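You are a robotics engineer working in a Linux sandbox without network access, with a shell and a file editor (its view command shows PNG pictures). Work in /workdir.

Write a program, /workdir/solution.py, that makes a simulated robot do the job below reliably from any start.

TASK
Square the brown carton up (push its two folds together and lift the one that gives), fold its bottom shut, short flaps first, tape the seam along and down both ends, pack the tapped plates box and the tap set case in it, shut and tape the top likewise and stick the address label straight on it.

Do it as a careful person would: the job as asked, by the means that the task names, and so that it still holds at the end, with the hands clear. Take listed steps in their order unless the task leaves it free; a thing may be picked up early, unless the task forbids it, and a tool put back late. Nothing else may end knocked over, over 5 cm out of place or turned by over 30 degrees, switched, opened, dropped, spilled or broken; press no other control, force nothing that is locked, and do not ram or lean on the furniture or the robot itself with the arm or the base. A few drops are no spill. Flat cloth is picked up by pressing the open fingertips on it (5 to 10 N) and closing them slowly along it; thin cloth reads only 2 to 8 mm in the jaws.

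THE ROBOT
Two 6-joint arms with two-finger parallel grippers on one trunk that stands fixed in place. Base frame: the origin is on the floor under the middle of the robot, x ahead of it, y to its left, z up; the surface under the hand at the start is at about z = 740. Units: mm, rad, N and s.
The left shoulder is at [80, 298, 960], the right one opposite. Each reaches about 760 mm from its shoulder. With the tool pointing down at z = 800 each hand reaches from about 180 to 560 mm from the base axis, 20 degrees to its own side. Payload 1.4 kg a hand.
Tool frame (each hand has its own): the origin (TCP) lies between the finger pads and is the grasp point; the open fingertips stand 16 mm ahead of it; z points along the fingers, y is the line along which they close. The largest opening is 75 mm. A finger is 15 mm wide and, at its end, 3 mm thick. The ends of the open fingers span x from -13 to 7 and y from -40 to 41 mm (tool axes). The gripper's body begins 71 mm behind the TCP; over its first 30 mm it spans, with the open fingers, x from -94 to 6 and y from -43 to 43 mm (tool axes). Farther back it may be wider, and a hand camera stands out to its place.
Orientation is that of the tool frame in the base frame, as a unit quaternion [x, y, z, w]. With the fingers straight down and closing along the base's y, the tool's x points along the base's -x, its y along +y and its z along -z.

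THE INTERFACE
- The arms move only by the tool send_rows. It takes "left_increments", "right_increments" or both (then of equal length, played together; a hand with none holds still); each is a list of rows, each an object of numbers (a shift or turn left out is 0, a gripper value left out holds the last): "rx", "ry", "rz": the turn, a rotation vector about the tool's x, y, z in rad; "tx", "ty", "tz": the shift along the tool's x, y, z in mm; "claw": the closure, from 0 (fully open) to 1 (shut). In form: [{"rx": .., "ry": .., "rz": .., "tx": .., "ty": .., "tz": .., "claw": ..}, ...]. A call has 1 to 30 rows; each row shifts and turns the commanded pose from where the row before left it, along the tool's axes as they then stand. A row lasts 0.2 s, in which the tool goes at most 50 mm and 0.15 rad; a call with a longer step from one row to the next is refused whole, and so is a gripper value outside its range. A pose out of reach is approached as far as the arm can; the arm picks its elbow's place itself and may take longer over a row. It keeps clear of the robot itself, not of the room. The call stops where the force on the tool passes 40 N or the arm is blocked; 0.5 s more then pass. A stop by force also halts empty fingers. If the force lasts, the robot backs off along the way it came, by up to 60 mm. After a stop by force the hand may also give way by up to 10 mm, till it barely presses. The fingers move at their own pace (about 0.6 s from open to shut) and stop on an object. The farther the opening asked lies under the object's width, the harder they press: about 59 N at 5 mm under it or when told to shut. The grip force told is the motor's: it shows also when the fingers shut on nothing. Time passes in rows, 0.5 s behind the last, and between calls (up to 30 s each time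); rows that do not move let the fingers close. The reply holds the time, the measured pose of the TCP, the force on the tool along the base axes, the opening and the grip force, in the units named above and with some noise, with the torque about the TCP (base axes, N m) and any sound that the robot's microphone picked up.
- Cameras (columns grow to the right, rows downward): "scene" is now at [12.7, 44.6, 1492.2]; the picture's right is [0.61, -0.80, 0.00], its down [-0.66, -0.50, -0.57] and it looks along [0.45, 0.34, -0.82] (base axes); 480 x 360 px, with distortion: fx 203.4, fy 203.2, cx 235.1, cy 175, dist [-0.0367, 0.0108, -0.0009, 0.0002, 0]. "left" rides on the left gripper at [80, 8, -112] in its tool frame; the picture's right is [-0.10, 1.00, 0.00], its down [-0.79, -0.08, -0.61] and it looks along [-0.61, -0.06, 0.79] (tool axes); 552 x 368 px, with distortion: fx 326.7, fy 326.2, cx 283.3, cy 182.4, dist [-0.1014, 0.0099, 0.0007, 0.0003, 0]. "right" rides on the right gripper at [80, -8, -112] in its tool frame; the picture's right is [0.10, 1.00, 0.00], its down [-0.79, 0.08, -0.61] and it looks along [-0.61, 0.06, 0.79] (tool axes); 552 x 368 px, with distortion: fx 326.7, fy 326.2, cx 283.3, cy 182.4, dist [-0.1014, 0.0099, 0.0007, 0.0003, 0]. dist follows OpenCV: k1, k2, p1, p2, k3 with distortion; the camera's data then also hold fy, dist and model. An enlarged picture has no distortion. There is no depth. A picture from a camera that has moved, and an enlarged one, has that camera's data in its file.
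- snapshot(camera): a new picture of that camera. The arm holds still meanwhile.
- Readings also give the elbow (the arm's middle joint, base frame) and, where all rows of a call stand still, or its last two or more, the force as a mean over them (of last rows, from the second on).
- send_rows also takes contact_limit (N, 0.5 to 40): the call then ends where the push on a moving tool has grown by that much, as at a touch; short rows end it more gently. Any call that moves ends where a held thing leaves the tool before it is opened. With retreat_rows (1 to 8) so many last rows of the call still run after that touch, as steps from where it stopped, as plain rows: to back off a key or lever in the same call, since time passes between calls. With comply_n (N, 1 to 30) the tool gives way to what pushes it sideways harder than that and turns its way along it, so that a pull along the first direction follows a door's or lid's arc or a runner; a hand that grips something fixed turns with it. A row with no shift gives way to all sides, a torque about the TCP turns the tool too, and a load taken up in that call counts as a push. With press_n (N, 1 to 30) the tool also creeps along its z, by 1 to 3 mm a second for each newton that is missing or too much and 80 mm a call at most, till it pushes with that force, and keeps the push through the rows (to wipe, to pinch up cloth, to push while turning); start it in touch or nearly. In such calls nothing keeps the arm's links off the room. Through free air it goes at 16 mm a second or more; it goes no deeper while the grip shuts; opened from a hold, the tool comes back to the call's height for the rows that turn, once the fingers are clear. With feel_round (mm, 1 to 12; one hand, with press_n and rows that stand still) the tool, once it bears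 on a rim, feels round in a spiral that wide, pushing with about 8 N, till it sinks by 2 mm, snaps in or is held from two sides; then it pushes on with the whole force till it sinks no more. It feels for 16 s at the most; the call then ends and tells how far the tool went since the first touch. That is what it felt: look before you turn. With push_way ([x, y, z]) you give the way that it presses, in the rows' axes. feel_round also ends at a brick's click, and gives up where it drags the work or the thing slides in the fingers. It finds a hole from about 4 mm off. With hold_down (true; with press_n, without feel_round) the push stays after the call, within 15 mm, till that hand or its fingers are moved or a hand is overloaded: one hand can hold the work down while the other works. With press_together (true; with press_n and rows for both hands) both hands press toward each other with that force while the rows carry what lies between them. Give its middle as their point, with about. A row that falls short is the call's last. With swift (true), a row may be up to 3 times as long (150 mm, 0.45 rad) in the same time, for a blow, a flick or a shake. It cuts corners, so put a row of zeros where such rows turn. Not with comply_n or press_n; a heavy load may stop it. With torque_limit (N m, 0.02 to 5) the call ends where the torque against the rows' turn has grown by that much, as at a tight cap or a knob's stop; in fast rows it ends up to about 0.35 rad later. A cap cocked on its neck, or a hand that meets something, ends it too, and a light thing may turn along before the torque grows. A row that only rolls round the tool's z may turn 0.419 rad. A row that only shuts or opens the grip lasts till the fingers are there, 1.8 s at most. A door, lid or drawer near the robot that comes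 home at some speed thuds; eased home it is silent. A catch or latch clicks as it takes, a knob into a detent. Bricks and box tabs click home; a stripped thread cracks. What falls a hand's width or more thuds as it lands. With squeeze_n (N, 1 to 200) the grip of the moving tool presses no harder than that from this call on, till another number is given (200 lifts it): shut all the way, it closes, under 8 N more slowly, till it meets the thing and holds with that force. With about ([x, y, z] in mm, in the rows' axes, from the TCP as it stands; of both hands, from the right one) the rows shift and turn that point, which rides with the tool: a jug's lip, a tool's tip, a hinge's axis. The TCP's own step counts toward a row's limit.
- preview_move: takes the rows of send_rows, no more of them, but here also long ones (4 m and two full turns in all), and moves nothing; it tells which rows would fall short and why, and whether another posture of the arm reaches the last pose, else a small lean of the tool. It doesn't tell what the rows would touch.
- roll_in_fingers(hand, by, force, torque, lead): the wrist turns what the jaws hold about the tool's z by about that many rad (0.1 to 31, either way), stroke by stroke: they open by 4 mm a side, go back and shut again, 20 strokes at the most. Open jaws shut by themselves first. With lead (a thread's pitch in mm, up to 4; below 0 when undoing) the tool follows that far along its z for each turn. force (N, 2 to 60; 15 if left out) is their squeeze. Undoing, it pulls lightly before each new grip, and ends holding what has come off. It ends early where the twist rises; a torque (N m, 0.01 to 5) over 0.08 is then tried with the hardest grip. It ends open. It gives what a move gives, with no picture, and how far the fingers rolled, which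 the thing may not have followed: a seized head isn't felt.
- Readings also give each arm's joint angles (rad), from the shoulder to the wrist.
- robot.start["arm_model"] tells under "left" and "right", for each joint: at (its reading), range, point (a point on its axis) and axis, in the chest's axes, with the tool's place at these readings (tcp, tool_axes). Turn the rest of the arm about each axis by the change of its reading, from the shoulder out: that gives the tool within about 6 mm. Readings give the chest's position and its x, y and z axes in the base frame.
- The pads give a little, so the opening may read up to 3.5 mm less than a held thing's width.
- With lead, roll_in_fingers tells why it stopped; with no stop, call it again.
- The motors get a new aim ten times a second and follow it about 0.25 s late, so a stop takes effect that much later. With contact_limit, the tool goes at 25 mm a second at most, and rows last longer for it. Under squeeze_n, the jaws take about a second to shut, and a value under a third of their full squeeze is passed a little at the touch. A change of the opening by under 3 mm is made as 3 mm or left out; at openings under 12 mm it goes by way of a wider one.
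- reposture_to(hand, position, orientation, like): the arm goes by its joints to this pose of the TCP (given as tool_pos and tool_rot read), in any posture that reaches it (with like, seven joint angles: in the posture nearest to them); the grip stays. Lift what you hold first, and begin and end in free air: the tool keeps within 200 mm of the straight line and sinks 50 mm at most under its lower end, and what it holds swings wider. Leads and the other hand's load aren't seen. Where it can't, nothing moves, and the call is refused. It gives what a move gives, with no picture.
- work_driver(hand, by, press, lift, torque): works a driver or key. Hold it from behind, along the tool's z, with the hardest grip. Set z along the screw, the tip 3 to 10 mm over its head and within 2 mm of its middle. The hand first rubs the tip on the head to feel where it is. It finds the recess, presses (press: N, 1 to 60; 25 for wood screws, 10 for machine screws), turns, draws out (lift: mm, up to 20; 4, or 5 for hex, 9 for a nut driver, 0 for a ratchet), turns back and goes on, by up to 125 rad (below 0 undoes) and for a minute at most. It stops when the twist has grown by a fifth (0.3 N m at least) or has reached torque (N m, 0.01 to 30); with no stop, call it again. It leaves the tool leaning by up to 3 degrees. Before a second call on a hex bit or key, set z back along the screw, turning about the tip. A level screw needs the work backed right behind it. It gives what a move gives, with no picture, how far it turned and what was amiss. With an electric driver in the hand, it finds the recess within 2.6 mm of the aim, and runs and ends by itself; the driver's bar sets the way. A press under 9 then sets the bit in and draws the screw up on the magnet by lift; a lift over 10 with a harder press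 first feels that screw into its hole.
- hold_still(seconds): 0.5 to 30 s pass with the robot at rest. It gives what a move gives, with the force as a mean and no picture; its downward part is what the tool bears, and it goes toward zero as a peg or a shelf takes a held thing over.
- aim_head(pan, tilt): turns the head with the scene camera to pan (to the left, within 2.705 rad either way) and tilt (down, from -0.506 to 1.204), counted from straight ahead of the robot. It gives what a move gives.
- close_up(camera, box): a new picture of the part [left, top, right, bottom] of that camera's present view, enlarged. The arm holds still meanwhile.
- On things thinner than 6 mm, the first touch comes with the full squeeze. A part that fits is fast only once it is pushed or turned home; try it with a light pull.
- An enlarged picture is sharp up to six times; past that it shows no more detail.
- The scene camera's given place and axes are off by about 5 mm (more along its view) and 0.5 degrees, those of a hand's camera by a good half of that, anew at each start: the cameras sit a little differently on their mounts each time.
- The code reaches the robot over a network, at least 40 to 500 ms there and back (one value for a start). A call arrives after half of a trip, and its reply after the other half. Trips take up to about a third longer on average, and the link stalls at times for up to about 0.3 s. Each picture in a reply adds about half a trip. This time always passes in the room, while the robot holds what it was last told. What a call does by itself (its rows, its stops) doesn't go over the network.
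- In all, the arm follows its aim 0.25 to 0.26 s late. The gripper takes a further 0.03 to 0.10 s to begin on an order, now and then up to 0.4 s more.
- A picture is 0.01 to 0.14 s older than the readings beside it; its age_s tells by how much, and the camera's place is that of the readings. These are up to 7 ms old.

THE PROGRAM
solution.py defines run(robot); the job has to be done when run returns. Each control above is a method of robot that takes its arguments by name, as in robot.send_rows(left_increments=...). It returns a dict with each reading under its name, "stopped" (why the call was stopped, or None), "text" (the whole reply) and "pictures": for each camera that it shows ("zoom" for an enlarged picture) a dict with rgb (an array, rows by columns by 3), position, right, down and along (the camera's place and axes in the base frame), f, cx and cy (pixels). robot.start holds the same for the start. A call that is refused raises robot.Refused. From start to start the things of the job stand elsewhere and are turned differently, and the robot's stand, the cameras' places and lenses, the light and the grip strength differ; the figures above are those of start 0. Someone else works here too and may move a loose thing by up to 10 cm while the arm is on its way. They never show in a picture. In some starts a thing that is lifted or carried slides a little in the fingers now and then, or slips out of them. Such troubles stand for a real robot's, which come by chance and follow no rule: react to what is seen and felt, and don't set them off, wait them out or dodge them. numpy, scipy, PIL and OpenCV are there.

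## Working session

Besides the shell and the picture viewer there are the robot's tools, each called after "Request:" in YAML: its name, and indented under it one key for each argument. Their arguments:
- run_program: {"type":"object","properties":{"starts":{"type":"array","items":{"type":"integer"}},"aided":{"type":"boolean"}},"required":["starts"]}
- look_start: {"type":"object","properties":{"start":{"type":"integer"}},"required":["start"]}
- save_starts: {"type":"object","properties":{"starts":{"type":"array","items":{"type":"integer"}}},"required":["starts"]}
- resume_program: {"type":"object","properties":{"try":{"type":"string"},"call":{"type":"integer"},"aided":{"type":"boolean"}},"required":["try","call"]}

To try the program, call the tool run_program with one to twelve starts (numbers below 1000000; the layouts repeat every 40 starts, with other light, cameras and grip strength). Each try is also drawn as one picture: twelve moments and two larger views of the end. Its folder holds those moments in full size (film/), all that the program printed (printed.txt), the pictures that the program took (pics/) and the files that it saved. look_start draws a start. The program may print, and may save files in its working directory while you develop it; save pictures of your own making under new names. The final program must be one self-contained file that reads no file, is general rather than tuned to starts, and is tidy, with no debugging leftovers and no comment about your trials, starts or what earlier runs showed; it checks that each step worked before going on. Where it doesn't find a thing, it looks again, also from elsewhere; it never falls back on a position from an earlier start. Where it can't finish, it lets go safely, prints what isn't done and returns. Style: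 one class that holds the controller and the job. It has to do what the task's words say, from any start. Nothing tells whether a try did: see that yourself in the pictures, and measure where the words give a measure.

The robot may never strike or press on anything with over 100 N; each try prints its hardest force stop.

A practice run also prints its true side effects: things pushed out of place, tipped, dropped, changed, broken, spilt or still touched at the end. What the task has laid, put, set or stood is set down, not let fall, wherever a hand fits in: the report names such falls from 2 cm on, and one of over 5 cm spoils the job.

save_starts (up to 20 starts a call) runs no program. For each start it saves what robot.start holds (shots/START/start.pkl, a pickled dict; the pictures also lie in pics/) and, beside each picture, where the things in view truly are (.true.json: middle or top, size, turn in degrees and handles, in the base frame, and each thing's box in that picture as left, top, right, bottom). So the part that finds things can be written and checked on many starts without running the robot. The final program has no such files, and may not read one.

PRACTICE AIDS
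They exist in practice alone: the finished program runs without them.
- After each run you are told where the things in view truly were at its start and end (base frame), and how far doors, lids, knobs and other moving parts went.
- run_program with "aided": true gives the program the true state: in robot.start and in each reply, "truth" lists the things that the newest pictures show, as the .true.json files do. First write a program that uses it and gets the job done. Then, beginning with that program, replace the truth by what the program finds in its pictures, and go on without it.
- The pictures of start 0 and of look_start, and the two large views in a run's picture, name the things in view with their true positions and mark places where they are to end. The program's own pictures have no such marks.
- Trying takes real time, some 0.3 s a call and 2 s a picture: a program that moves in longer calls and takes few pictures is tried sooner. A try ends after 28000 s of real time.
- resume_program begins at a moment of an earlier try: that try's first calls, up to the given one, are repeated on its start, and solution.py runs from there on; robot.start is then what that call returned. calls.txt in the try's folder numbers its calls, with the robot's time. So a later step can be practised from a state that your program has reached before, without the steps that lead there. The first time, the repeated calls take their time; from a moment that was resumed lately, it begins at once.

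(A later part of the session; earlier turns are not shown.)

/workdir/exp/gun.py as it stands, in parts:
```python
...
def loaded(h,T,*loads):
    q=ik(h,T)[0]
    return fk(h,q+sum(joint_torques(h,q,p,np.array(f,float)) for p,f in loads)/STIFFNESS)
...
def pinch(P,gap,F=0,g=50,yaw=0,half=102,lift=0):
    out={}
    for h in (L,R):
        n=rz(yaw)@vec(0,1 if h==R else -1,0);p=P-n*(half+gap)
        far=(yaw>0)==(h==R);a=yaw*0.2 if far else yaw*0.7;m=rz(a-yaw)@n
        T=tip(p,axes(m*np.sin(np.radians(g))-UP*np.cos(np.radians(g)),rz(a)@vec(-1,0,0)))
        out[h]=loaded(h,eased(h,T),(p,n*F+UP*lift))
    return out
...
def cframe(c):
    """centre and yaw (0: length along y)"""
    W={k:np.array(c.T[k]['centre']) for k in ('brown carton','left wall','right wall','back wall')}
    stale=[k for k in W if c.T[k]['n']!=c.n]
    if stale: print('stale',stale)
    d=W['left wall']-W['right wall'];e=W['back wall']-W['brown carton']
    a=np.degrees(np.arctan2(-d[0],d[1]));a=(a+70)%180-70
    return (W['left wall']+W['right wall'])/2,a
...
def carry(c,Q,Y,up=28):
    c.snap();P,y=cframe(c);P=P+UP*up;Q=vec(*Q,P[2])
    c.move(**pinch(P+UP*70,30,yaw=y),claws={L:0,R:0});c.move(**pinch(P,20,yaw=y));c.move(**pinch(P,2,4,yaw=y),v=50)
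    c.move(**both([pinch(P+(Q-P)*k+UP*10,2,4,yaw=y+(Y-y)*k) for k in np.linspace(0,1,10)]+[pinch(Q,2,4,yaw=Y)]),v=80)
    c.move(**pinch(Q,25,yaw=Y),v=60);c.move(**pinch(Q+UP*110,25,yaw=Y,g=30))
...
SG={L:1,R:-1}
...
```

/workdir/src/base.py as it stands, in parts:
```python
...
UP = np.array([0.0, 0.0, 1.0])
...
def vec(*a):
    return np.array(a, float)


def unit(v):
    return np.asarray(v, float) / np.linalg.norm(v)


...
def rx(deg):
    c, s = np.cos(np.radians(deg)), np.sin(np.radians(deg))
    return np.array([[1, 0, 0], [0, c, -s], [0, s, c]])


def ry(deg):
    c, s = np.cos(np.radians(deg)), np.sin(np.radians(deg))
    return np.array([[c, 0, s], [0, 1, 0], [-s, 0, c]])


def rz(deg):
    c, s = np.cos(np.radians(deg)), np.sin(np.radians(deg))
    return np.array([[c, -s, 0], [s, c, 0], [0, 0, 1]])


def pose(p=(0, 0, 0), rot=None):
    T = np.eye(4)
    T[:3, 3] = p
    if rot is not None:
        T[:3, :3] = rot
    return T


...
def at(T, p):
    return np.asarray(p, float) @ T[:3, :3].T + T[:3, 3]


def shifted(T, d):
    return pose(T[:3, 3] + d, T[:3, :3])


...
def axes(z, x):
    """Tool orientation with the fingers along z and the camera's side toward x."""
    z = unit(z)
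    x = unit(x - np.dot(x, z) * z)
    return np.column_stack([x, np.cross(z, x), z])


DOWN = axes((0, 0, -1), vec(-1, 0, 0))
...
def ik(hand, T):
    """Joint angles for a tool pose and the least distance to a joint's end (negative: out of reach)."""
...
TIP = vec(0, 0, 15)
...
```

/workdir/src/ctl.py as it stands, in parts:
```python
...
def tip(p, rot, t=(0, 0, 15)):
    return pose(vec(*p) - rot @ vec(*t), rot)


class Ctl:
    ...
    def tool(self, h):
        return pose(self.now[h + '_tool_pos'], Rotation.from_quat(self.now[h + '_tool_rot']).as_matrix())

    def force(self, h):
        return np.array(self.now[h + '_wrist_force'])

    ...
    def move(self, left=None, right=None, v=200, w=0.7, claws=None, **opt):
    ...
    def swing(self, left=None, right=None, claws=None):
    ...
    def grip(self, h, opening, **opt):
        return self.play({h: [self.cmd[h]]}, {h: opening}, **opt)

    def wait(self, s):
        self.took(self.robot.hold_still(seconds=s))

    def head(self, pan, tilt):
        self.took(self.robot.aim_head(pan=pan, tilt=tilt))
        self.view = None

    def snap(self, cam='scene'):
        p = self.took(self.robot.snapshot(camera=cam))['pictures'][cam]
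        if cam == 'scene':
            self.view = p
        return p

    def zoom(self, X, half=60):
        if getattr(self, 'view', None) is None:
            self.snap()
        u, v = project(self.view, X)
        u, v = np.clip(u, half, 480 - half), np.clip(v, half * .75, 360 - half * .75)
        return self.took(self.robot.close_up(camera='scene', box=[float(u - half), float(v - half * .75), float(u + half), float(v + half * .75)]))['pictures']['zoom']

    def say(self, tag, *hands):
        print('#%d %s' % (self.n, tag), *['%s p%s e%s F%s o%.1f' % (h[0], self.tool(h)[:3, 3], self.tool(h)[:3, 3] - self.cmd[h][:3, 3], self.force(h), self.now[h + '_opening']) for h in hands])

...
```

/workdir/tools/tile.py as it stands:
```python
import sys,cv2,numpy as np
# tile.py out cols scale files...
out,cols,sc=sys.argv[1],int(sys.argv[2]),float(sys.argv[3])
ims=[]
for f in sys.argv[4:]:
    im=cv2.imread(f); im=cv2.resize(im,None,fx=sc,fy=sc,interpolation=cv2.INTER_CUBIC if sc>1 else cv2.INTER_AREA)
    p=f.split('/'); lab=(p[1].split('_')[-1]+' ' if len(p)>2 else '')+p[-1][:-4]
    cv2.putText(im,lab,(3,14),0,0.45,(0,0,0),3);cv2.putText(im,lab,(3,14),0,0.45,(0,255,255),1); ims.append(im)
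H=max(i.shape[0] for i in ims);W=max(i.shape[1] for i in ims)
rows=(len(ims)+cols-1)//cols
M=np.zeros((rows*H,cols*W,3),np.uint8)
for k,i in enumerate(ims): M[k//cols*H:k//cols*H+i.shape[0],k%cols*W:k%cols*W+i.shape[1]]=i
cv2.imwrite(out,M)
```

View /workdir/view/a.png

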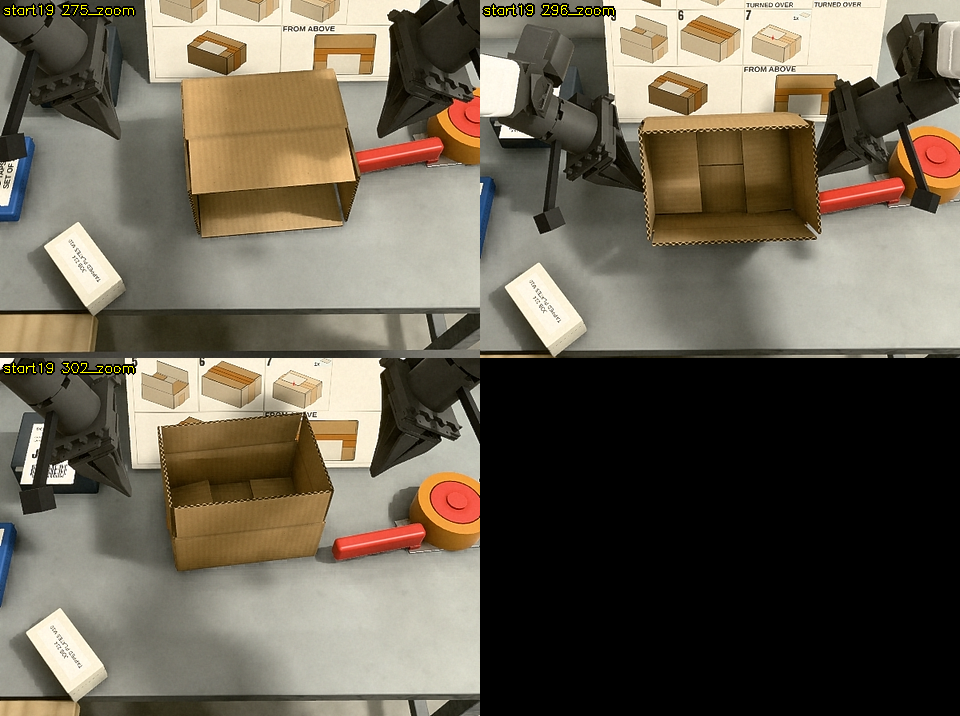

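```bash
cd /workdir && cat > exp/e17.py <<'E'
def experiment(c):
    c.head(0,0.95)
    p=vec(405,-170,745)
    for name,rot,o,t in (('shut0',DOWN,0,0),('shut10',rx(10)@DOWN,0,0),('shut20',rx(20)@DOWN,0,0),('shut40',rx(40)@DOWN,0,0),('fwd15',ry(-15)@DOWN,0,0),('fwd40',ry(-40)@DOWN,0,0),('side35',rx(35)@rz(-50)@DOWN,0,0),('open0',DOWN,30,0)):
        c.swing(right=tip(p+UP*40,rot),claws={R:o});c.move(right=tip(p+UP*5,rot),v=60)
        g=lambda d:loaded(R,tip(p+vec(0,d,0),rot),(p+vec(0,d,0),-UP*10))
        c.move(right=g(0),v=30);F0=c.force(R);out=[]
        for d in (25,-25,0):
            c.move(right=g(d),v=30);out+=[c.force(R),round(at(c.tool(R),TIP)[1]-p[1]),c.T['back wall']['centre'][1]]
        print(name,*out)
        c.move(right=tip(p+UP*40,rot))
E
./mk exp/gun.py exp/e17.py
```

```text
(no output)
```

Request:
run_program:
  starts: [19]
  aided: true

```text
start 19: the program ran to its end; ended at 98 s after 57 calls; force stops 0; side effects: none; picture: runs/034_start19/film.png
truly, at the start (base frame, mm): brown carton middle [412.0, -10.0, 742.0], turned -90.0 degrees; tapped plates box middle [283.0, 189.0, 762.0], turned 40.0 degrees; brown carton inside top [372.0, -10.0, 813.0], turned -90.0 degrees; tap set case middle [418.0, 320.0, 754.0], turned 0.0 degrees; address label middle [572.0, 240.0, 815.0], turned -90.0 degrees; brown carton front bottom flap middle [331.0, -10.0, 742.0], turned to 0.0 degrees (shut 90.0, open 0.0); brown carton back bottom flap middle [331.0, -150.0, 751.0], turned to 0.0 degrees (shut 90.0, open 0.0); brown carton left bottom flap middle [335.0, 20.0, 748.0], turned to 0.0 degrees (shut 90.0, open 0.0); brown carton left wall middle [412.0, 20.0, 748.0], turned to 2.0 degrees (shut 90.0, open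 0.0); brown carton back wall middle [412.0, -150.0, 751.0], turned to 178.0 degrees (shut 90.0, open 0.0); brown carton left top flap middle [489.0, 20.0, 748.0], turned to 0.0 degrees (shut 90.0, open 0.0); brown carton front top flap middle [493.0, -10.0, 742.0], turned to 0.0 degrees (shut 90.0, open 0.0); brown carton back top flap middle [493.0, -150.0, 751.0], turned to 0.0 degrees (shut 90.0, open 0.0); label feeder middle [598.0, 240.0, 777.0], turned -90.0 degrees; red tape gun middle [451.0, -376.0, 769.0], turned 10.0 degrees; thick washer middle [103.0, 501.0, 774.0], turned 0.0 degrees
truly, at the end (base frame, mm): brown carton middle [422.0, -15.0, 742.0], turned -95.0 degrees; tapped plates box middle [283.0, 189.0, 762.0], turned 40.0 degrees; brown carton inside top [383.0, -11.0, 813.0], turned -95.0 degrees; tap set case middle [418.0, 320.0, 754.0], turned 0.0 degrees; address label middle [572.0, 240.0, 815.0], turned -90.0 degrees; brown carton back wall middle [409.0, -154.0, 751.0], turned to 178.0 degrees (shut 90.0, open 0.0); brown carton back bottom flap middle [328.0, -146.0, 751.0], turned to 0.0 degrees (shut 90.0, open 0.0); brown carton back top flap middle [490.0, -162.0, 751.0], turned to 0.0 degrees (shut 90.0, open 0.0); brown carton front bottom flap middle [341.0, -7.0, 742.0], turned to 0.0 degrees (shut 90.0, open 0.0); brown carton front top flap middle [503.0, -22.0, 742.0], turned to 0.0 degrees (shut 90.0, open 0.0); brown carton left wall middle [425.0, 15.0, 748.0], turned to 2.0 degrees (shut 90.0, open 0.0); brown carton left bottom flap middle [348.0, 23.0, 748.0], turned to 0.0 degrees (shut 90.0, open 0.0); brown carton left top flap middle [502.0, 8.0, 748.0], turned to 0.0 degrees (shut 90.0, open 0.0); red tape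 gun middle [451.0, -376.0, 769.0], turned 10.0 degrees; leaflet middle [691.0, -80.0, 873.0], turned -90.0 degrees; label feeder middle [598.0, 240.0, 777.0], turned -90.0 degrees
truly, parts that move: brown carton front bottom flap turns from 90 (shut) to 0 (open) degrees: 0 at the start, 0 to 0 on the way, 0 at the end; brown carton back bottom flap turns from 90 (shut) to 0 (open) degrees: 0 at the start, 0 to 0 on the way, 0 at the end; brown carton left bottom flap turns from 90 (shut) to 0 (open) degrees: 0 at the start, 0 to 0 on the way, 0 at the end; brown carton left wall turns from 90 (shut) to 0 (open) degrees: 2 at the start, 2 to 2 on the way, 2 at the end; brown carton back wall turns from 90 (shut) to 0 (open) degrees: 178 at the start, 178 to 178 on the way, 178 at the end; brown carton left top flap turns from 90 (shut) to 0 (open) degrees: 0 at the start, 0 to 0 on the way, 0 at the end; brown carton front top flap turns from 90 (shut) to 0 (open) degrees: 0 at the start, 0 to 0 on the way, 0 at the end; brown carton back top flap turns from 90 (shut) to 0 (open) degrees: 0 at the start, 0 to 0 on the way, 0 at the end
shut0 [ 1.1 -5.9 18.9] 2 -150.0 [ 1.9  5.4 21.1] -6 -150.0 [ 1.4 -0.7 19.1] -1 -150.0
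shut10 [ 3.5 -7.6 27.1] 4 -150.0 [ 0.6  5.9 14.2] -4 -151.0 [ 2.  -2.7 24.3] 1 -151.0
shut20 [  1.4 -11.6  30.6] 5 -151.0 [ 1.1  4.8 12.6] -7 -154.0 [ 0.4 -5.6 24.2] -2 -154.0
shut40 [-0.5 -9.9 23.5] 24 -132.0 [ 1.1  4.2 11.2] -14 -163.0 [ 1.3 -8.9 21.8] 0 -155.0
fwd15 [-2.3 -4.8 28.8] 6 -154.0 [-2.6  4.3 27.5] -3 -154.0 [-3.  -1.2 27.8] 2 -154.0
fwd40 [-8.4 -5.8 28.4] 5 -153.0 [-9.3  4.  25.5] -3 -153.0 [-10.4  -0.6  29.3] 0 -153.0
side35 [-0.4 -9.9 24.4] 27 -132.0 [-0.9  4.5 11.8] -11 -164.0 [ 0.8 -9.3 22.6] 3 -154.0
open0 [ 2.8 -5.8 24.7] 7 -154.0 [ 1.3  6.8 22.1] -2 -154.0 [ 0.3 -2.8 22.8] 3 -154.0
```

```bash
cd /workdir && cat > exp/e18.py <<'E'
def experiment(c):
    carry(c,(370,-10),0);c.snap();P0,y=cframe(c);print(P0,y)
    for g,lean,off in ((50,0,0),(50,0,40),(70,0,40),(50,20,40)):
        P=P0+rz(y)@vec(off,0,32)
        def pin(P,gap,F=0):
            out={}
            for h in SG:
                n=rz(y)@vec(0,-SG[h],0);p=P-n*(102+gap)
                out[h]=loaded(h,tip(p,axes(n*np.sin(np.radians(g))-UP*np.cos(np.radians(g)),rz(y)@vec(-1,0,0))@ry(-lean)),(p,n*F))
            return out
        c.move(**pin(P,25));c.move(**pin(P,2,6),v=50)
        def s(): print('  ',*['%s %s'%(at(c.tool(h),TIP)-P,c.force(h)) for h in SG])
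        print(g,lean,off);s();c.move(**pin(P-UP*20,2,6),v=100);s();c.wait(2);s()
        c.move(**pin(P,25))
    c.move(**pinch(P+UP*130,40,yaw=y,g=30))
E
./mk -r 33 -1 exp/gun.py exp/e18.py
```

```text
resume 033_start19 248
```

Request:
resume_program:
  try: "033_start19"
  call: 248
  aided: true

```text
start 19: the program ran to its end; ended at 468 s after 29 calls; force stops 0; side effects: none; picture: runs/035_start19/film.png
truly, at the start (base frame, mm): brown carton middle [412.0, -10.0, 742.0], turned -90.0 degrees; tapped plates box middle [283.0, 189.0, 762.0], turned 40.0 degrees; brown carton inside top [372.0, -10.0, 813.0], turned -90.0 degrees; tap set case middle [418.0, 320.0, 754.0], turned 0.0 degrees; address label middle [572.0, 240.0, 815.0], turned -90.0 degrees; brown carton front bottom flap middle [331.0, -10.0, 742.0], turned to 0.0 degrees (shut 90.0, open 0.0); brown carton back bottom flap middle [331.0, -150.0, 751.0], turned to 0.0 degrees (shut 90.0, open 0.0); brown carton left bottom flap middle [335.0, 20.0, 748.0], turned to 0.0 degrees (shut 90.0, open 0.0); brown carton left wall middle [412.0, 20.0, 748.0], turned to 2.0 degrees (shut 90.0, open 0.0); brown carton back wall middle [412.0, -150.0, 751.0], turned to 178.0 degrees (shut 90.0, open 0.0); brown carton left top flap middle [489.0, 20.0, 748.0], turned to 0.0 degrees (shut 90.0, open 0.0); brown carton front top flap middle [493.0, -10.0, 742.0], turned to 0.0 degrees (shut 90.0, open 0.0); brown carton back top flap middle [493.0, -150.0, 751.0], turned to 0.0 degrees (shut 90.0, open 0.0); label feeder middle [598.0, 240.0, 777.0], turned -90.0 degrees; red tape gun middle [451.0, -376.0, 769.0], turned 10.0 degrees; thick washer middle [103.0,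 501.0, 774.0], turned 0.0 degrees
truly, at the end (base frame, mm): brown carton middle [431.0, -14.0, 787.0], turned -97.0 degrees; tapped plates box middle [283.0, 189.0, 762.0], turned 40.0 degrees; brown carton inside top [360.0, -5.0, 748.0], turned -97.0 degrees; tap set case middle [418.0, 320.0, 754.0], turned 0.0 degrees; address label middle [572.0, 240.0, 815.0], turned -90.0 degrees; brown carton left top flap middle [372.0, 93.0, 865.0], turned to 1.2 degrees (shut 90.0, open 0.0); brown carton right top flap middle [347.0, -109.0, 865.0], turned to 0.1 degrees (shut 90.0, open 0.0); brown carton front top flap middle [426.0, -13.0, 868.0], turned to 7.9 degrees (shut 90.0, open 0.0); brown carton left wall middle [372.0, 93.0, 787.0], turned to 87.4 degrees (shut 90.0, open 0.0); brown carton right wall middle [346.0, -109.0, 787.0], turned to 87.4 degrees (shut 90.0, open 0.0); brown carton back top flap middle [289.0, -2.0, 869.0], turned to 1.0 degrees (shut 90.0, open 0.0); brown carton left bottom flap middle [370.0, 58.0, 752.0], turned to 100.3 degrees (shut 90.0, open 0.0); brown carton right bottom flap middle [350.0, -73.0, 750.0], turned to 97.3 degrees (shut 90.0, open 0.0); brown carton back wall middle [288.0, -2.0, 787.0], turned to 92.6 degrees (shut 90.0, open 0.0); brown carton front bottom flap middle [396.0, -9.0, 742.0], turned to 90.5 degrees (shut 90.0, open 0.0); brown carton back bottom flap middle [323.0, -6.0, 742.0], turned to 90.4 degrees (shut 90.0, open 0.0)
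truly, parts that move: brown carton front bottom flap turns from 90 (shut) to 0 (open) degrees: 0 at the start, 0 to 90.6 on the way, 90.5 at the end; brown carton back bottom flap turns from 90 (shut) to 0 (open) degrees: 0 at the start, 0 to 90.5 on the way, 90.4 at the end; brown carton left bottom flap turns from 90 (shut) to 0 (open) degrees: 0 at the start, 0 to 100.3 on the way, 100.3 at the end; brown carton left wall turns from 90 (shut) to 0 (open) degrees: 2 at the start, 2 to 87.4 on the way, 87.4 at the end; brown carton back wall turns from 90 (shut) to 0 (open) degrees: 178 at the start, 92.6 to 178 on the way, 92.6 at the end; brown carton left top flap turns from 90 (shut) to 0 (open) degrees: 0 at the start, 0 to 1.3 on the way, 1.2 at the end; brown carton front top flap turns from 90 (shut) to 0 (open) degrees: 0 at the start, 0 to 8.2 on the way, 7.9 at the end; brown carton back top flap turns from 90 (shut) to 0 (open) degrees: 0 at the start, 0 to 1 on the way, 1 at the end
[364.5  -9.  787. ] -3.6462712087568434
50 0 0
   [  6.4 102.4   1. ] [0.5 7.2 1.3] [ -10.7 -101.9    1.3] [-0.6 -9.3  2.3]
   [  6.2 102.9 -18.9] [1.2 7.5 1.4] [ -10.4 -101.9  -21.5] [-0.1 -6.7  2.1]
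   [  6.1 102.8 -18.9] [0.5 6.6 1.1] [ -10.4 -101.8  -21.4] [-0.6 -6.6  1.5]
50 0 40
   [  6.  102.6   0.9] [-1.5  7.   1.1] [ -10.5 -101.8    1. ] [-0.8 -9.1  1.9]
   [  8.  102.5 -20.1] [2.1 7.1 1.2] [ -10.  -102.4  -20. ] [-1.2 -6.1  2.3]
   [  8.  102.4 -20.1] [1.  5.8 1.7] [ -10.  -102.3  -20. ] [-0.7 -6.5  0.6]
70 0 40
   [  8.5 105.8  -4.5] [0.7 9.4 0.8] [ -10.6 -102.5   -0.4] [-1.4 -9.8  0.6]
   [  8.4 105.5 -24.7] [0.4 9.8 0.1] [  -9.6 -103.   -20.8] [-0.3 -9.9  1.5]
   [  8.5 105.5 -24.5] [ 0.4  9.9 -0.2] [  -9.  -102.8  -20.9] [ -0.8 -10.1   0.8]
50 20 40
   [  7.  103.4   1.9] [ 0.9 10.9  3.3] [  -9.9 -103.    -0.8] [-3.1 -9.4  4.3]
   [  9.1 103.4 -18. ] [0.9 8.4 1.7] [  -9.6 -103.6  -19.7] [-2.3 -9.7  4.1]
   [  9.1 103.4 -17.9] [0.7 7.7 3.1] [  -9.6 -103.5  -19.9] [-1.3 -8.7  1.6]
```

```bash
cd /workdir && python3 - <<'E'
s=open('exp/e18.py').read()
s=s.replace("carry(c,(370,-10),0);","").replace("for g,lean,off in ((50,0,0),(50,0,40),(70,0,40),(50,20,40)):","for g,lean,off,F,o in ((50,0,-15,13,0),(80,0,-15,5,0),(87,0,-15,5,0),(93,0,-15,5,0),(87,0,-15,5,14),(50,0,-15,5,30)):")
s=s.replace("c.move(**pin(P,25));c.move(**pin(P,2,6),v=50)","c.move(**pin(P,25),claws={L:o,R:o});c.move(**pin(P,2+o/2*np.cos(np.radians(g)),F),v=50)").replace("pin(P-UP*20,2,6)","pin(P-UP*15,2+o/2*np.cos(np.radians(g)),F)").replace(";c.wait(2);s()","").replace("print(g,lean,off)","print(g,F,o)").replace("vec(off,0,32)","vec(off,0,36-o/2)")
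open('exp/e18.py','w').write(s)
E
./mk -r 35 -1 exp/gun.py exp/e18.py
```

```text
resume 035_start19 277
```

Request:
resume_program:
  try: "035_start19"
  call: 277
  aided: true

```text
start 19: the program ran to its end; ended at 481 s after 11 calls; force stops 0; side effects: parcel label is still touched; picture: runs/036_start19/film.png
truly, at the start (base frame, mm): brown carton middle [412.0, -10.0, 742.0], turned -90.0 degrees; tapped plates box middle [283.0, 189.0, 762.0], turned 40.0 degrees; brown carton inside top [372.0, -10.0, 813.0], turned -90.0 degrees; tap set case middle [418.0, 320.0, 754.0], turned 0.0 degrees; address label middle [572.0, 240.0, 815.0], turned -90.0 degrees; brown carton front bottom flap middle [331.0, -10.0, 742.0], turned to 0.0 degrees (shut 90.0, open 0.0); brown carton back bottom flap middle [331.0, -150.0, 751.0], turned to 0.0 degrees (shut 90.0, open 0.0); brown carton left bottom flap middle [335.0, 20.0, 748.0], turned to 0.0 degrees (shut 90.0, open 0.0); brown carton left wall middle [412.0, 20.0, 748.0], turned to 2.0 degrees (shut 90.0, open 0.0); brown carton back wall middle [412.0, -150.0, 751.0], turned to 178.0 degrees (shut 90.0, open 0.0); brown carton left top flap middle [489.0, 20.0, 748.0], turned to 0.0 degrees (shut 90.0, open 0.0); brown carton front top flap middle [493.0, -10.0, 742.0], turned to 0.0 degrees (shut 90.0, open 0.0); brown carton back top flap middle [493.0, -150.0, 751.0], turned to 0.0 degrees (shut 90.0, open 0.0); label feeder middle [598.0, 240.0, 777.0], turned -90.0 degrees; red tape gun middle [451.0, -376.0, 769.0], turned 10.0 degrees; thick washer middle [103.0, 501.0, 774.0], turned 0.0 degrees
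truly, at the end (base frame, mm): brown carton middle [428.0, -18.0, 787.0], turned -100.0 degrees; tapped plates box middle [283.0, 189.0, 762.0], turned 40.0 degrees; tap set case middle [418.0, 320.0, 754.0], turned 0.0 degrees; address label middle [572.0, 240.0, 815.0], turned -90.0 degrees; brown carton right wall middle [339.0, -108.0, 787.0], turned to 87.3 degrees (shut 90.0, open 0.0); brown carton left top flap middle [375.0, 92.0, 865.0], turned to 1.2 degrees (shut 90.0, open 0.0); brown carton right top flap middle [339.0, -108.0, 865.0], turned to 0.1 degrees (shut 90.0, open 0.0); brown carton left wall middle [375.0, 93.0, 787.0], turned to 87.3 degrees (shut 90.0, open 0.0); brown carton right bottom flap middle [344.0, -73.0, 750.0], turned to 97.3 degrees (shut 90.0, open 0.0); brown carton left bottom flap middle [371.0, 58.0, 752.0], turned to 100.3 degrees (shut 90.0, open 0.0); brown carton back top flap middle [287.0, 2.0, 869.0], turned to 1.0 degrees (shut 90.0, open 0.0); brown carton back wall middle [286.0, 2.0, 787.0], turned to 92.7 degrees (shut 90.0, open 0.0); brown carton back bottom flap middle [321.0, -4.0, 742.0], turned to 90.4 degrees (shut 90.0, open 0.0); brown carton front top flap middle [423.0, -17.0, 868.0], turned to 7.9 degrees (shut 90.0, open 0.0); brown carton front bottom flap middle [393.0, -11.0, 742.0], turned to 90.5 degrees (shut 90.0, open 0.0); red tape gun middle [476.0, -318.0, 769.0], turned -79.0 degrees
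truly, parts that move: brown carton front bottom flap turns from 90 (shut) to 0 (open) degrees: 0 at the start, 0 to 90.6 on the way, 90.5 at the end; brown carton back bottom flap turns from 90 (shut) to 0 (open) degrees: 0 at the start, 0 to 90.5 on the way, 90.4 at the end; brown carton left bottom flap turns from 90 (shut) to 0 (open) degrees: 0 at the start, 0 to 100.3 on the way, 100.3 at the end; brown carton left wall turns from 90 (shut) to 0 (open) degrees: 2 at the start, 2 to 87.4 on the way, 87.3 at the end; brown carton back wall turns from 90 (shut) to 0 (open) degrees: 178 at the start, 92.6 to 178 on the way, 92.7 at the end; brown carton left top flap turns from 90 (shut) to 0 (open) degrees: 0 at the start, 0 to 1.2 on the way, 1.2 at the end; brown carton front top flap turns from 90 (shut) to 0 (open) degrees: 0 at the start, 0 to 7.9 on the way, 7.9 at the end; brown carton back top flap turns from 90 (shut) to 0 (open) degrees: 0 at the start, 0 to 1 on the way, 1 at the end
[359.  -8. 787.] -7.334378801416705
50 13 0
   [ 10.3 100.1   5.9] [ 3.  20.4  6.5] [-17.9 -99.8   2.4] [ -2.2 -18.6   3.6]
   [ 10.7 100.2 -10.6] [ 2.4 14.8  4.7] [ -19.2 -100.2  -12.4] [ -1.7 -14.9   1.6]
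80 5 0
   [ 14.2 105.   -0.1] [ 1.6 16.4  2.7] [ -16.6 -103.4    0.2] [ -2.7 -18.7   1.8]
   [ 13.9 104.7  -2.2] [ 0.9 20.9  8.3] [ -17.1 -103.2   -2.1] [  2.5 -19.4   9.6]
  #9  ['the left forearm leant on something, up to 6 N']
  UNREACH left [362.2 134.7 823.8] [ -1.   69.3  82.9  92.4 -83.   64.9]
  #10 stopped in row 1 (left hand): the arm was blocked (forearm on something outside); the commanded pose is now th ['the left forearm leant on something, up to 35 N', 'hardest press of base, trunk or arm so far: 33 N']
#10 STOPPED l p[364.5 134.1 837.3] e[0. 0. 0.] F[0.2 0.5 1.2] o0.0 r p[ 325.2 -144.8  821.9] e[0. 0. 0.] F[ 0.5  0.1 -0.4] o0.0
   carton [428.0, -18.0, 787.0] -100.0 90 bb=90 fb=90 lb=100 rb=97 bt=1 ft=8 lt=1 rt=0 bw=93 lw=87 rw=87
```

```bash
cd /workdir && cat > exp/e19.py <<'E'
def lab(c):
    t=c.T['address label'];print('   label',t['n']==c.n,t['centre'],t['yaw'],t['tilt'],t['size'],t['foot_top_z'],'feeder',c.T['label feeder']['centre'])
def experiment(c):
    c.head(0.2,0.95);t=c.T['address label'];X=vec(*t['centre']);c.zoom(X,40)
    E=X+vec(-57,0,0)
    for roll in (90,-90):
        rot=axes(ry(15)@vec(1,0,0),-UP)@rz(roll);print(roll,np.degrees(ik(L,tip(E,rot))[0]))
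    rot=axes(ry(15)@vec(1,0,0),vec(0,-1,0))
    c.move(left=shifted(c.cmd[L],UP*20),claws={L:30});c.swing(left=tip(E+vec(-30,0,80),rot),right=pose((430,20,850),axes((0.5,1,-0.25),-UP)@ry(30)));c.move(left=tip(E+vec(-15,0,0),rot));c.snap(L);c.snap(R)
    c.move(left=tip(E+vec(14,0,0),rot),v=40);c.say('in',L);lab(c);c.snap(R);c.grip(L,0);c.say('grip',L);lab(c);c.snap(R)
    for d in ((4,0,3),(-15,0,10),(-50,0,20),(-100,0,30),(-120,0,80)):
        c.move(left=tip(E+d,rot),v=40);c.say('pull',L);lab(c)
    c.snap(R);c.snap(L);c.zoom(X+vec(-80,0,40),60)
E
./mk exp/gun.py exp/e19.py
```

```text
(no output)
```

Request:
run_program:
  starts: [19]
  aided: true

```text
start 19: the program ran to its end; ended at 9 s after 7 calls; force stops 0; side effects: none; picture: runs/037_start19/film.png
truly, at the start (base frame, mm): brown carton middle [412.0, -10.0, 742.0], turned -90.0 degrees; tapped plates box middle [283.0, 189.0, 762.0], turned 40.0 degrees; brown carton inside top [372.0, -10.0, 813.0], turned -90.0 degrees; tap set case middle [418.0, 320.0, 754.0], turned 0.0 degrees; address label middle [572.0, 240.0, 815.0], turned -90.0 degrees; brown carton front bottom flap middle [331.0, -10.0, 742.0], turned to 0.0 degrees (shut 90.0, open 0.0); brown carton back bottom flap middle [331.0, -150.0, 751.0], turned to 0.0 degrees (shut 90.0, open 0.0); brown carton left bottom flap middle [335.0, 20.0, 748.0], turned to 0.0 degrees (shut 90.0, open 0.0); brown carton left wall middle [412.0, 20.0, 748.0], turned to 2.0 degrees (shut 90.0, open 0.0); brown carton back wall middle [412.0, -150.0, 751.0], turned to 178.0 degrees (shut 90.0, open 0.0); brown carton left top flap middle [489.0, 20.0, 748.0], turned to 0.0 degrees (shut 90.0, open 0.0); brown carton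 front top flap middle [493.0, -10.0, 742.0], turned to 0.0 degrees (shut 90.0, open 0.0); brown carton back top flap middle [493.0, -150.0, 751.0], turned to 0.0 degrees (shut 90.0, open 0.0); label feeder middle [598.0, 240.0, 777.0], turned -90.0 degrees; red tape gun middle [451.0, -376.0, 769.0], turned 10.0 degrees; thick washer middle [103.0, 501.0, 774.0], turned 0.0 degrees
truly, at the end (base frame, mm): brown carton middle [412.0, -10.0, 742.0], turned -90.0 degrees; tapped plates box middle [283.0, 189.0, 762.0], turned 40.0 degrees; brown carton inside top [372.0, -10.0, 813.0], turned -90.0 degrees; tap set case middle [418.0, 320.0, 754.0], turned 0.0 degrees; address label middle [572.0, 240.0, 815.0], turned -90.0 degrees; brown carton left wall middle [412.0, 20.0, 748.0], turned to 2.0 degrees (shut 90.0, open 0.0); brown carton left top flap middle [489.0, 20.0, 748.0], turned to 0.0 degrees (shut 90.0, open 0.0); brown carton front top flap middle [493.0, -10.0, 742.0], turned to 0.0 degrees (shut 90.0, open 0.0); label feeder middle [598.0, 240.0, 777.0], turned -90.0 degrees; brown carton left bottom flap middle [335.0, 20.0, 748.0], turned to 0.0 degrees (shut 90.0, open 0.0); brown carton front bottom flap middle [331.0, -10.0, 742.0], turned to 0.0 degrees (shut 90.0, open 0.0); brown carton back wall middle [412.0, -150.0, 751.0], turned to 178.0 degrees (shut 90.0, open 0.0); brown carton back top flap middle [493.0, -150.0, 751.0], turned to 0.0 degrees (shut 90.0, open 0.0); brown carton back bottom flap middle [331.0, -150.0, 751.0], turned to 0.0 degrees (shut 90.0, open 0.0); leaflet middle [691.0, -80.0, 873.0], turned -90.0 degrees; red tape gun middle [451.0, -376.0, 769.0], turned 10.0 degrees
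truly, parts that move: brown carton front bottom flap turns from 90 (shut) to 0 (open) degrees: 0 at the start, 0 to 0 on the way, 0 at the end; brown carton back bottom flap turns from 90 (shut) to 0 (open) degrees: 0 at the start, 0 to 0 on the way, 0 at the end; brown carton left bottom flap turns from 90 (shut) to 0 (open) degrees: 0 at the start, 0 to 0 on the way, 0 at the end; brown carton left wall turns from 90 (shut) to 0 (open) degrees: 2 at the start, 2 to 2 on the way, 2 at the end; brown carton back wall turns from 90 (shut) to 0 (open) degrees: 178 at the start, 178 to 178 on the way, 178 at the end; brown carton left top flap turns from 90 (shut) to 0 (open) degrees: 0 at the start, 0 to 0 on the way, 0 at the end; brown carton front top flap turns from 90 (shut) to 0 (open) degrees: 0 at the start, 0 to 0 on the way, 0 at the end; brown carton back top flap turns from 90 (shut) to 0 (open) degrees: 0 at the start, 0 to 0 on the way, 0 at the end
90 [-20.4  48.7 143.  -85.7  19.7  84.5]
-90 [ -3.3  49.  147.1 -91.1   3.2 -90.8]
  UNREACH left [485.5 240.  818.9] [ -3.5  49.4 150.4 -94.7   3.3 -90.9]
  #6  ['left hand out of reach, approached as far as the arm can: row 3 (row 3: joint 4 at its end (1 is at the shoulder); short by 29.0 mm and 0.0 rad)']
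#6 STOPPED l p[481.1 239.  847.7] e[0. 0. 0.] F[0.1 0.2 0.7] o30.1 r p[428.9  19.7 850.4] e[-1.1 -0.3  0.4] F[-0.7 -0.1  0.2] o75.0
   carton [412.0, -10.0, 742.0] -90.0 0 bb=0 fb=0 lb=0 bt=0 ft=0 lt=0 bw=178 lw=2
```

```bash
cd /workdir && cat >> tools/u.py <<'E'
def layout(s):
    T={}
    for f in glob.glob('/workdir/shots/%d/pics/*.true.json'%s):
        for t in json.load(open(f))['things']: T[t['name']]=t
    return T
E
python3 - <<'E'
exec(open('tools/u.py').read())
for s in range(20):
    T=layout(s);t=T.get('address label')
    o=' '.join('%s(%d,%d,%d)'%(k[-3:],*T[k]['centre'][:2],T[k]['yaw']) for k in ('brown carton','tapped plates box','tap set case','leaflet') if k in T)
    if not t: print(s,o);continue
    d=rz(t['yaw']+90)@vec(1,0,0);E=vec(*t['centre'])-d*57;out=[]
    for h in (L,R):
      for side in (1,-1):
        for p in range(0,70,3):
            rot=rz(t['yaw']+90)@axes(ry(p)@vec(1,0,0),vec(0,side,0))
            if min(ik(h,pose(E+d*k-rot@TIP,rot))[1] for k in (-20,15))>0.06:break
        out.append(p)
    print(s,E[:2].round(),t['yaw']+90,out,o)
E
python3 tools/tile.py view/a.png 1 1 runs/037_start19/pics/*zoom.png
```

```text
0 [589. 187.] 31.0 [0, 6, 0, 0] ton(467,84,-106) box(304,335,59) ase(484,260,171)
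1 [550. 231.] -2.0 [15, 18, 3, 69] ton(423,-47,-80) box(333,189,-58) ase(476,280,-118) let(695,-73,-91)
2 [528. 243.] 11.0 [15, 21, 0, 69] ton(378,-17,-93) box(326,169,-92) ase(424,304,-127) let(688,-75,-90)
3 [438. 272.] -4.0 [27, 27, 0, 69] ton(389,-120,-83) box(368,230,86) ase(467,98,-8)
4 [513. 265.] -6.0 [21, 21, 69, 69] ton(361,48,-57) box(264,300,23) ase(441,233,19)
5 [570. 223.] 17.0 [6, 12, 0, 69] ton(443,-65,-84) box(319,178,157) ase(498,132,133)
6 [505. 271.] -14.0 [24, 18, 69, 69] ton(438,-6,-116) box(354,160,7) ase(444,295,121)
7 [565. 168.] -2.0 [12, 15, 0, 69] ton(401,-75,-66) box(383,286,-43) ase(412,140,93)
8 [568. 186.] 14.0 [6, 12, 0, 9] ton(465,-12,-78) box(410,183,-92) ase(519,269,76)
9 [545. 237.] 16.0 [9, 18, 0, 69] ton(415,-1,-78) box(341,169,-154) ase(483,289,62) let(685,-57,-92)
10 [565. 190.] 0.0 [12, 15, 0, 69] ton(462,-60,-90) box(397,123,-177) ase(545,78,6) let(741,-130,-90)
11 [553. 254.] 7.0 [15, 18, 9, 69] ton(349,-44,-65) box(333,181,-59) ase(497,253,60) let(658,-51,-89)
12 [593. 171.] 4.0 [6, 12, 0, 69] ton(456,-53,-97) box(302,198,4) ase(518,185,-92)
13 [489. 238.] -1.0 [21, 24, 0, 69] ton(425,-72,-85) box(343,181,148) ase(448,189,-93)
14 [565. 190.] 0.0 [12, 15, 0, 69] ton(462,-60,-90) box(384,226,10) ase(507,114,71)
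15 [624. 183.] -7.0 [6, 9, 69, 69] ton(490,-61,-82) box(375,273,103) ase(520,302,-92)
16 [585. 257.] 25.0 [3, 12, 69, 69] ton(399,14,-84) box(394,205,-32) ase(391,370,-168) let(695,-21,-88)
17 [555. 234.] -6.0 [15, 18, 69, 69] ton(372,-23,-84) box(286,150,138) ase(483,198,113)
18 [575. 155.] 12.0 [3, 12, 0, 0] box(501,128,142) ase(524,285,79)
19 [515. 240.] 0.0 [18, 21, 0, 69] ton(412,-10,-90) box(283,189,40) ase(418,320,0)
```

View /workdir/view/a.png

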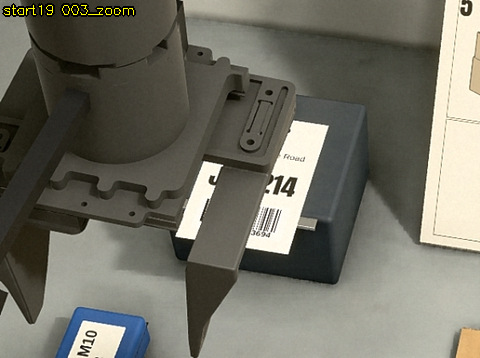

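```bash
cd /workdir && sed -i 's/ry(15)@vec/ry(28)@vec/' exp/e19.py && ./mk exp/gun.py exp/e19.py
```

```text
(no output)
```

Request:
run_program:
  starts: [19]
  aided: true

```text
start 19: the program ran to its end; ended at 23 s after 20 calls; force stops 0; side effects: parcel label is still touched; picture: runs/038_start19/film.png
truly, at the start (base frame, mm): brown carton middle [412.0, -10.0, 742.0], turned -90.0 degrees; tapped plates box middle [283.0, 189.0, 762.0], turned 40.0 degrees; brown carton inside top [372.0, -10.0, 813.0], turned -90.0 degrees; tap set case middle [418.0, 320.0, 754.0], turned 0.0 degrees; address label middle [572.0, 240.0, 815.0], turned -90.0 degrees; brown carton front bottom flap middle [331.0, -10.0, 742.0], turned to 0.0 degrees (shut 90.0, open 0.0); brown carton back bottom flap middle [331.0, -150.0, 751.0], turned to 0.0 degrees (shut 90.0, open 0.0); brown carton left bottom flap middle [335.0, 20.0, 748.0], turned to 0.0 degrees (shut 90.0, open 0.0); brown carton left wall middle [412.0, 20.0, 748.0], turned to 2.0 degrees (shut 90.0, open 0.0); brown carton back wall middle [412.0, -150.0, 751.0], turned to 178.0 degrees (shut 90.0, open 0.0); brown carton left top flap middle [489.0, 20.0, 748.0], turned to 0.0 degrees (shut 90.0, open 0.0); brown carton front top flap middle [493.0, -10.0, 742.0], turned to 0.0 degrees (shut 90.0, open 0.0); brown carton back top flap middle [493.0, -150.0, 751.0], turned to 0.0 degrees (shut 90.0, open 0.0); label feeder middle [598.0, 240.0, 777.0], turned -90.0 degrees; red tape gun middle [451.0, -376.0, 769.0], turned 10.0 degrees; thick washer middle [103.0, 501.0, 774.0], turned 0.0 degrees
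truly, at the end (base frame, mm): tapped plates box middle [283.0, 189.0, 762.0], turned 40.0 degrees; brown carton inside top [372.0, -10.0, 813.0], turned -90.0 degrees; tap set case middle [418.0, 320.0, 754.0], turned 0.0 degrees; address label middle [426.0, 243.0, 861.0], turned -89.0 degrees; brown carton left wall middle [412.0, 20.0, 748.0], turned to 2.0 degrees (shut 90.0, open 0.0); brown carton left top flap middle [489.0, 20.0, 748.0], turned to 0.0 degrees (shut 90.0, open 0.0); brown carton left bottom flap middle [335.0, 20.0, 748.0], turned to 0.0 degrees (shut 90.0, open 0.0); brown carton front bottom flap middle [331.0, -10.0, 742.0], turned to 0.0 degrees (shut 90.0, open 0.0); brown carton back wall middle [412.0, -150.0, 751.0], turned to 178.0 degrees (shut 90.0, open 0.0); brown carton back top flap middle [493.0, -150.0, 751.0], turned to 0.0 degrees (shut 90.0, open 0.0); brown carton back bottom flap middle [331.0, -150.0, 751.0], turned to 0.0 degrees (shut 90.0, open 0.0); label feeder middle [598.0, 240.0, 777.0], turned -90.0 degrees; leaflet middle [691.0, -80.0, 873.0], turned -90.0 degrees; thick washer middle [163.0, 501.0, 774.0], turned 0.0 degrees; red tape gun middle [451.0, -376.0, 769.0], turned 10.0 degrees; knurled thumb nut middle [163.0, 558.0, 773.0], turned 0.0 degrees
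truly, parts that move: brown carton front bottom flap turns from 90 (shut) to 0 (open) degrees: 0 at the start, 0 to 0 on the way, 0 at the end; brown carton back bottom flap turns from 90 (shut) to 0 (open) degrees: 0 at the start, 0 to 0 on the way, 0 at the end; brown carton left bottom flap turns from 90 (shut) to 0 (open) degrees: 0 at the start, 0 to 0 on the way, 0 at the end; brown carton left wall turns from 90 (shut) to 0 (open) degrees: 2 at the start, 2 to 2 on the way, 2 at the end; brown carton back wall turns from 90 (shut) to 0 (open) degrees: 178 at the start, 178 to 178 on the way, 178 at the end; brown carton left top flap turns from 90 (shut) to 0 (open) degrees: 0 at the start, 0 to 0 on the way, 0 at the end; brown carton front top flap turns from 90 (shut) to 0 (open) degrees: 0 at the start, 0 to 0 on the way, 0 at the end; brown carton back top flap turns from 90 (shut) to 0 (open) degrees: 0 at the start, 0 to 0 on the way, 0 at the end
90 [-19.4  34.9 141.  -56.5  17.1  80.6]
-90 [ -3.1  33.9 145.4 -61.3   2.7 -91.5]
#9 in l p[515.6 240.7 823.3] e[-0.2  0.7  1.3] F[-0.8 -0.1 -0.5] o30.1
   label True [572.0, 240.0, 815.0] -90.0 0 [76.0, 114.0, 0.0] [814.0, 816.0] feeder [598.0, 240.0, 777.0]
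#11 grip l p[521.8 239.4 836. ] e[ 6.  -0.6 14. ] F[-2.  -0.8  4.1] o0.3
   label True [578.0, 240.0, 824.0] -89.0 0 [76.0, 114.0, 0.0] [815.0, 832.0] feeder [598.0, 240.0, 777.0]
#13 pull l p[511.3 239.7 836.8] e[ 5.5 -0.3 11.8] F[ 1.7 -1.1  1.4] o0.3
   label True [566.0, 241.0, 828.0] -89.0 22 [76.0, 114.0, 0.0] [815.0, 841.0] feeder [598.0, 240.0, 777.0]
#14 pull l p[487.4 241.1 833.9] e[0.6 1.1 1.9] F[ 0.   0.3 -1.3] o0.3
   label True [542.0, 243.0, 820.0] -89.0 16 [76.0, 114.0, 0.0] [810.0, 829.0] feeder [598.0, 240.0, 777.0]
#15 pull l p[452.9 240.1 843.2] e[1.1 0.1 1.2] F[ 0.3  0.8 -0.7] o0.3
   label True [509.0, 242.0, 826.0] -89.0 6 [76.0, 114.0, 0.0] [814.0, 838.0] feeder [598.0, 240.0, 777.0]
#16 pull l p[401.3 240.4 852.5] e[-0.5  0.4  0.5] F[-0.3  0.  -1.7] o0.3
   label True [446.0, 242.0, 811.0] -89.0 43 [76.0, 114.0, 0.0] [774.0, 848.0] feeder [598.0, 240.0, 777.0]
#17 pull l p[381.2 240.4 902.4] e[-0.6  0.4  0.4] F[ 0.7  0.5 -0.4] o0.3
   label True [426.0, 243.0, 861.0] -89.0 42 [76.0, 114.0, 0.0] [825.0, 897.0] feeder [598.0, 240.0, 777.0]
```

```bash
cd /workdir && python3 tools/tile.py view/a.png 3 0.8 $(ls runs/038_start19/pics/*.png | grep -v scene | tail -7)
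```

```text
(no output)
```

View /workdir/view/a.png

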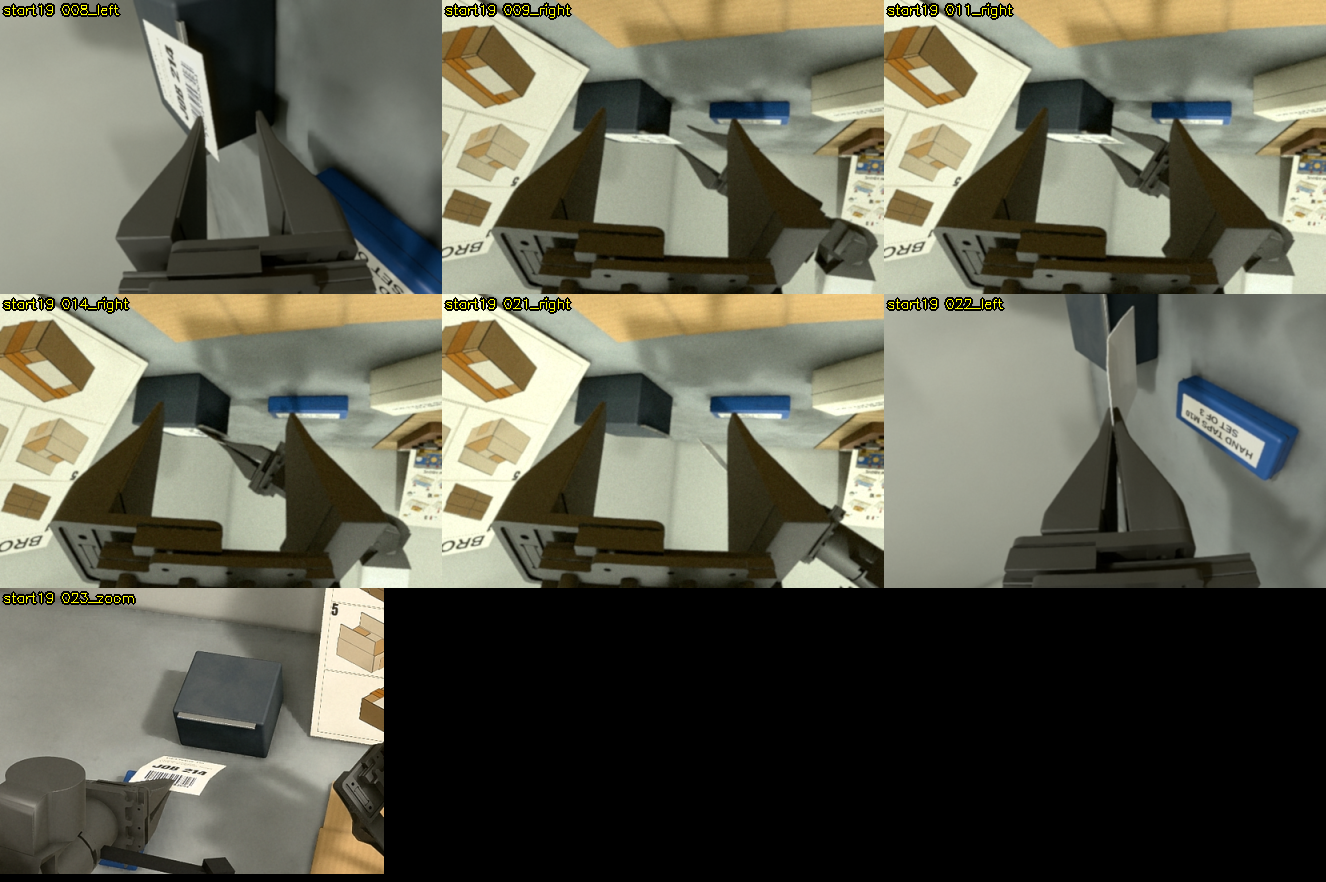

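```bash
cd /workdir && cat > exp/e20.py <<'E'
def experiment(c):
    rng=np.random.default_rng(1);X=vec(640,-70,820);P={L:[],R:[]}
    for h in SG:
        while len(P[h])<14:
            cam=vec(rng.uniform(250,450),SG[h]*rng.uniform(130,300),rng.uniform(980,1150))
            a=unit(X-cam+rng.normal(0,25,3));rot=axes(a,-UP)@rz(rng.uniform(-100,100))@ry(37.7)
            T=pose(cam-rot@vec(80,0,-112),rot)
            if ik(h,T)[1]>0.1 and T[2,3]>920 and SG[h]*T[1,3]>90 and T[0,3]<520 and SG[h]*at(T,(-97,0,-80))[1]>70:P[h].append(T)
    c.head(0,0.95);c.swing(left=pose((280,330,1000),DOWN),right=pose((280,-330,1000),DOWN),claws={L:0,R:0});c.zoom(vec(680,-70,860),75);c.zoom(vec(450,-70,740),75);c.zoom(vec(450,230,740),75)
    for l,r in zip(P[L],P[R]):
        c.swing(left=l,right=r);c.wait(0.5);c.snap(L);c.snap(R);c.zoom(l[:3,3],40);c.zoom(r[:3,3],40)
E
./mk exp/gun.py exp/e20.py
```

```text
(no output)
```

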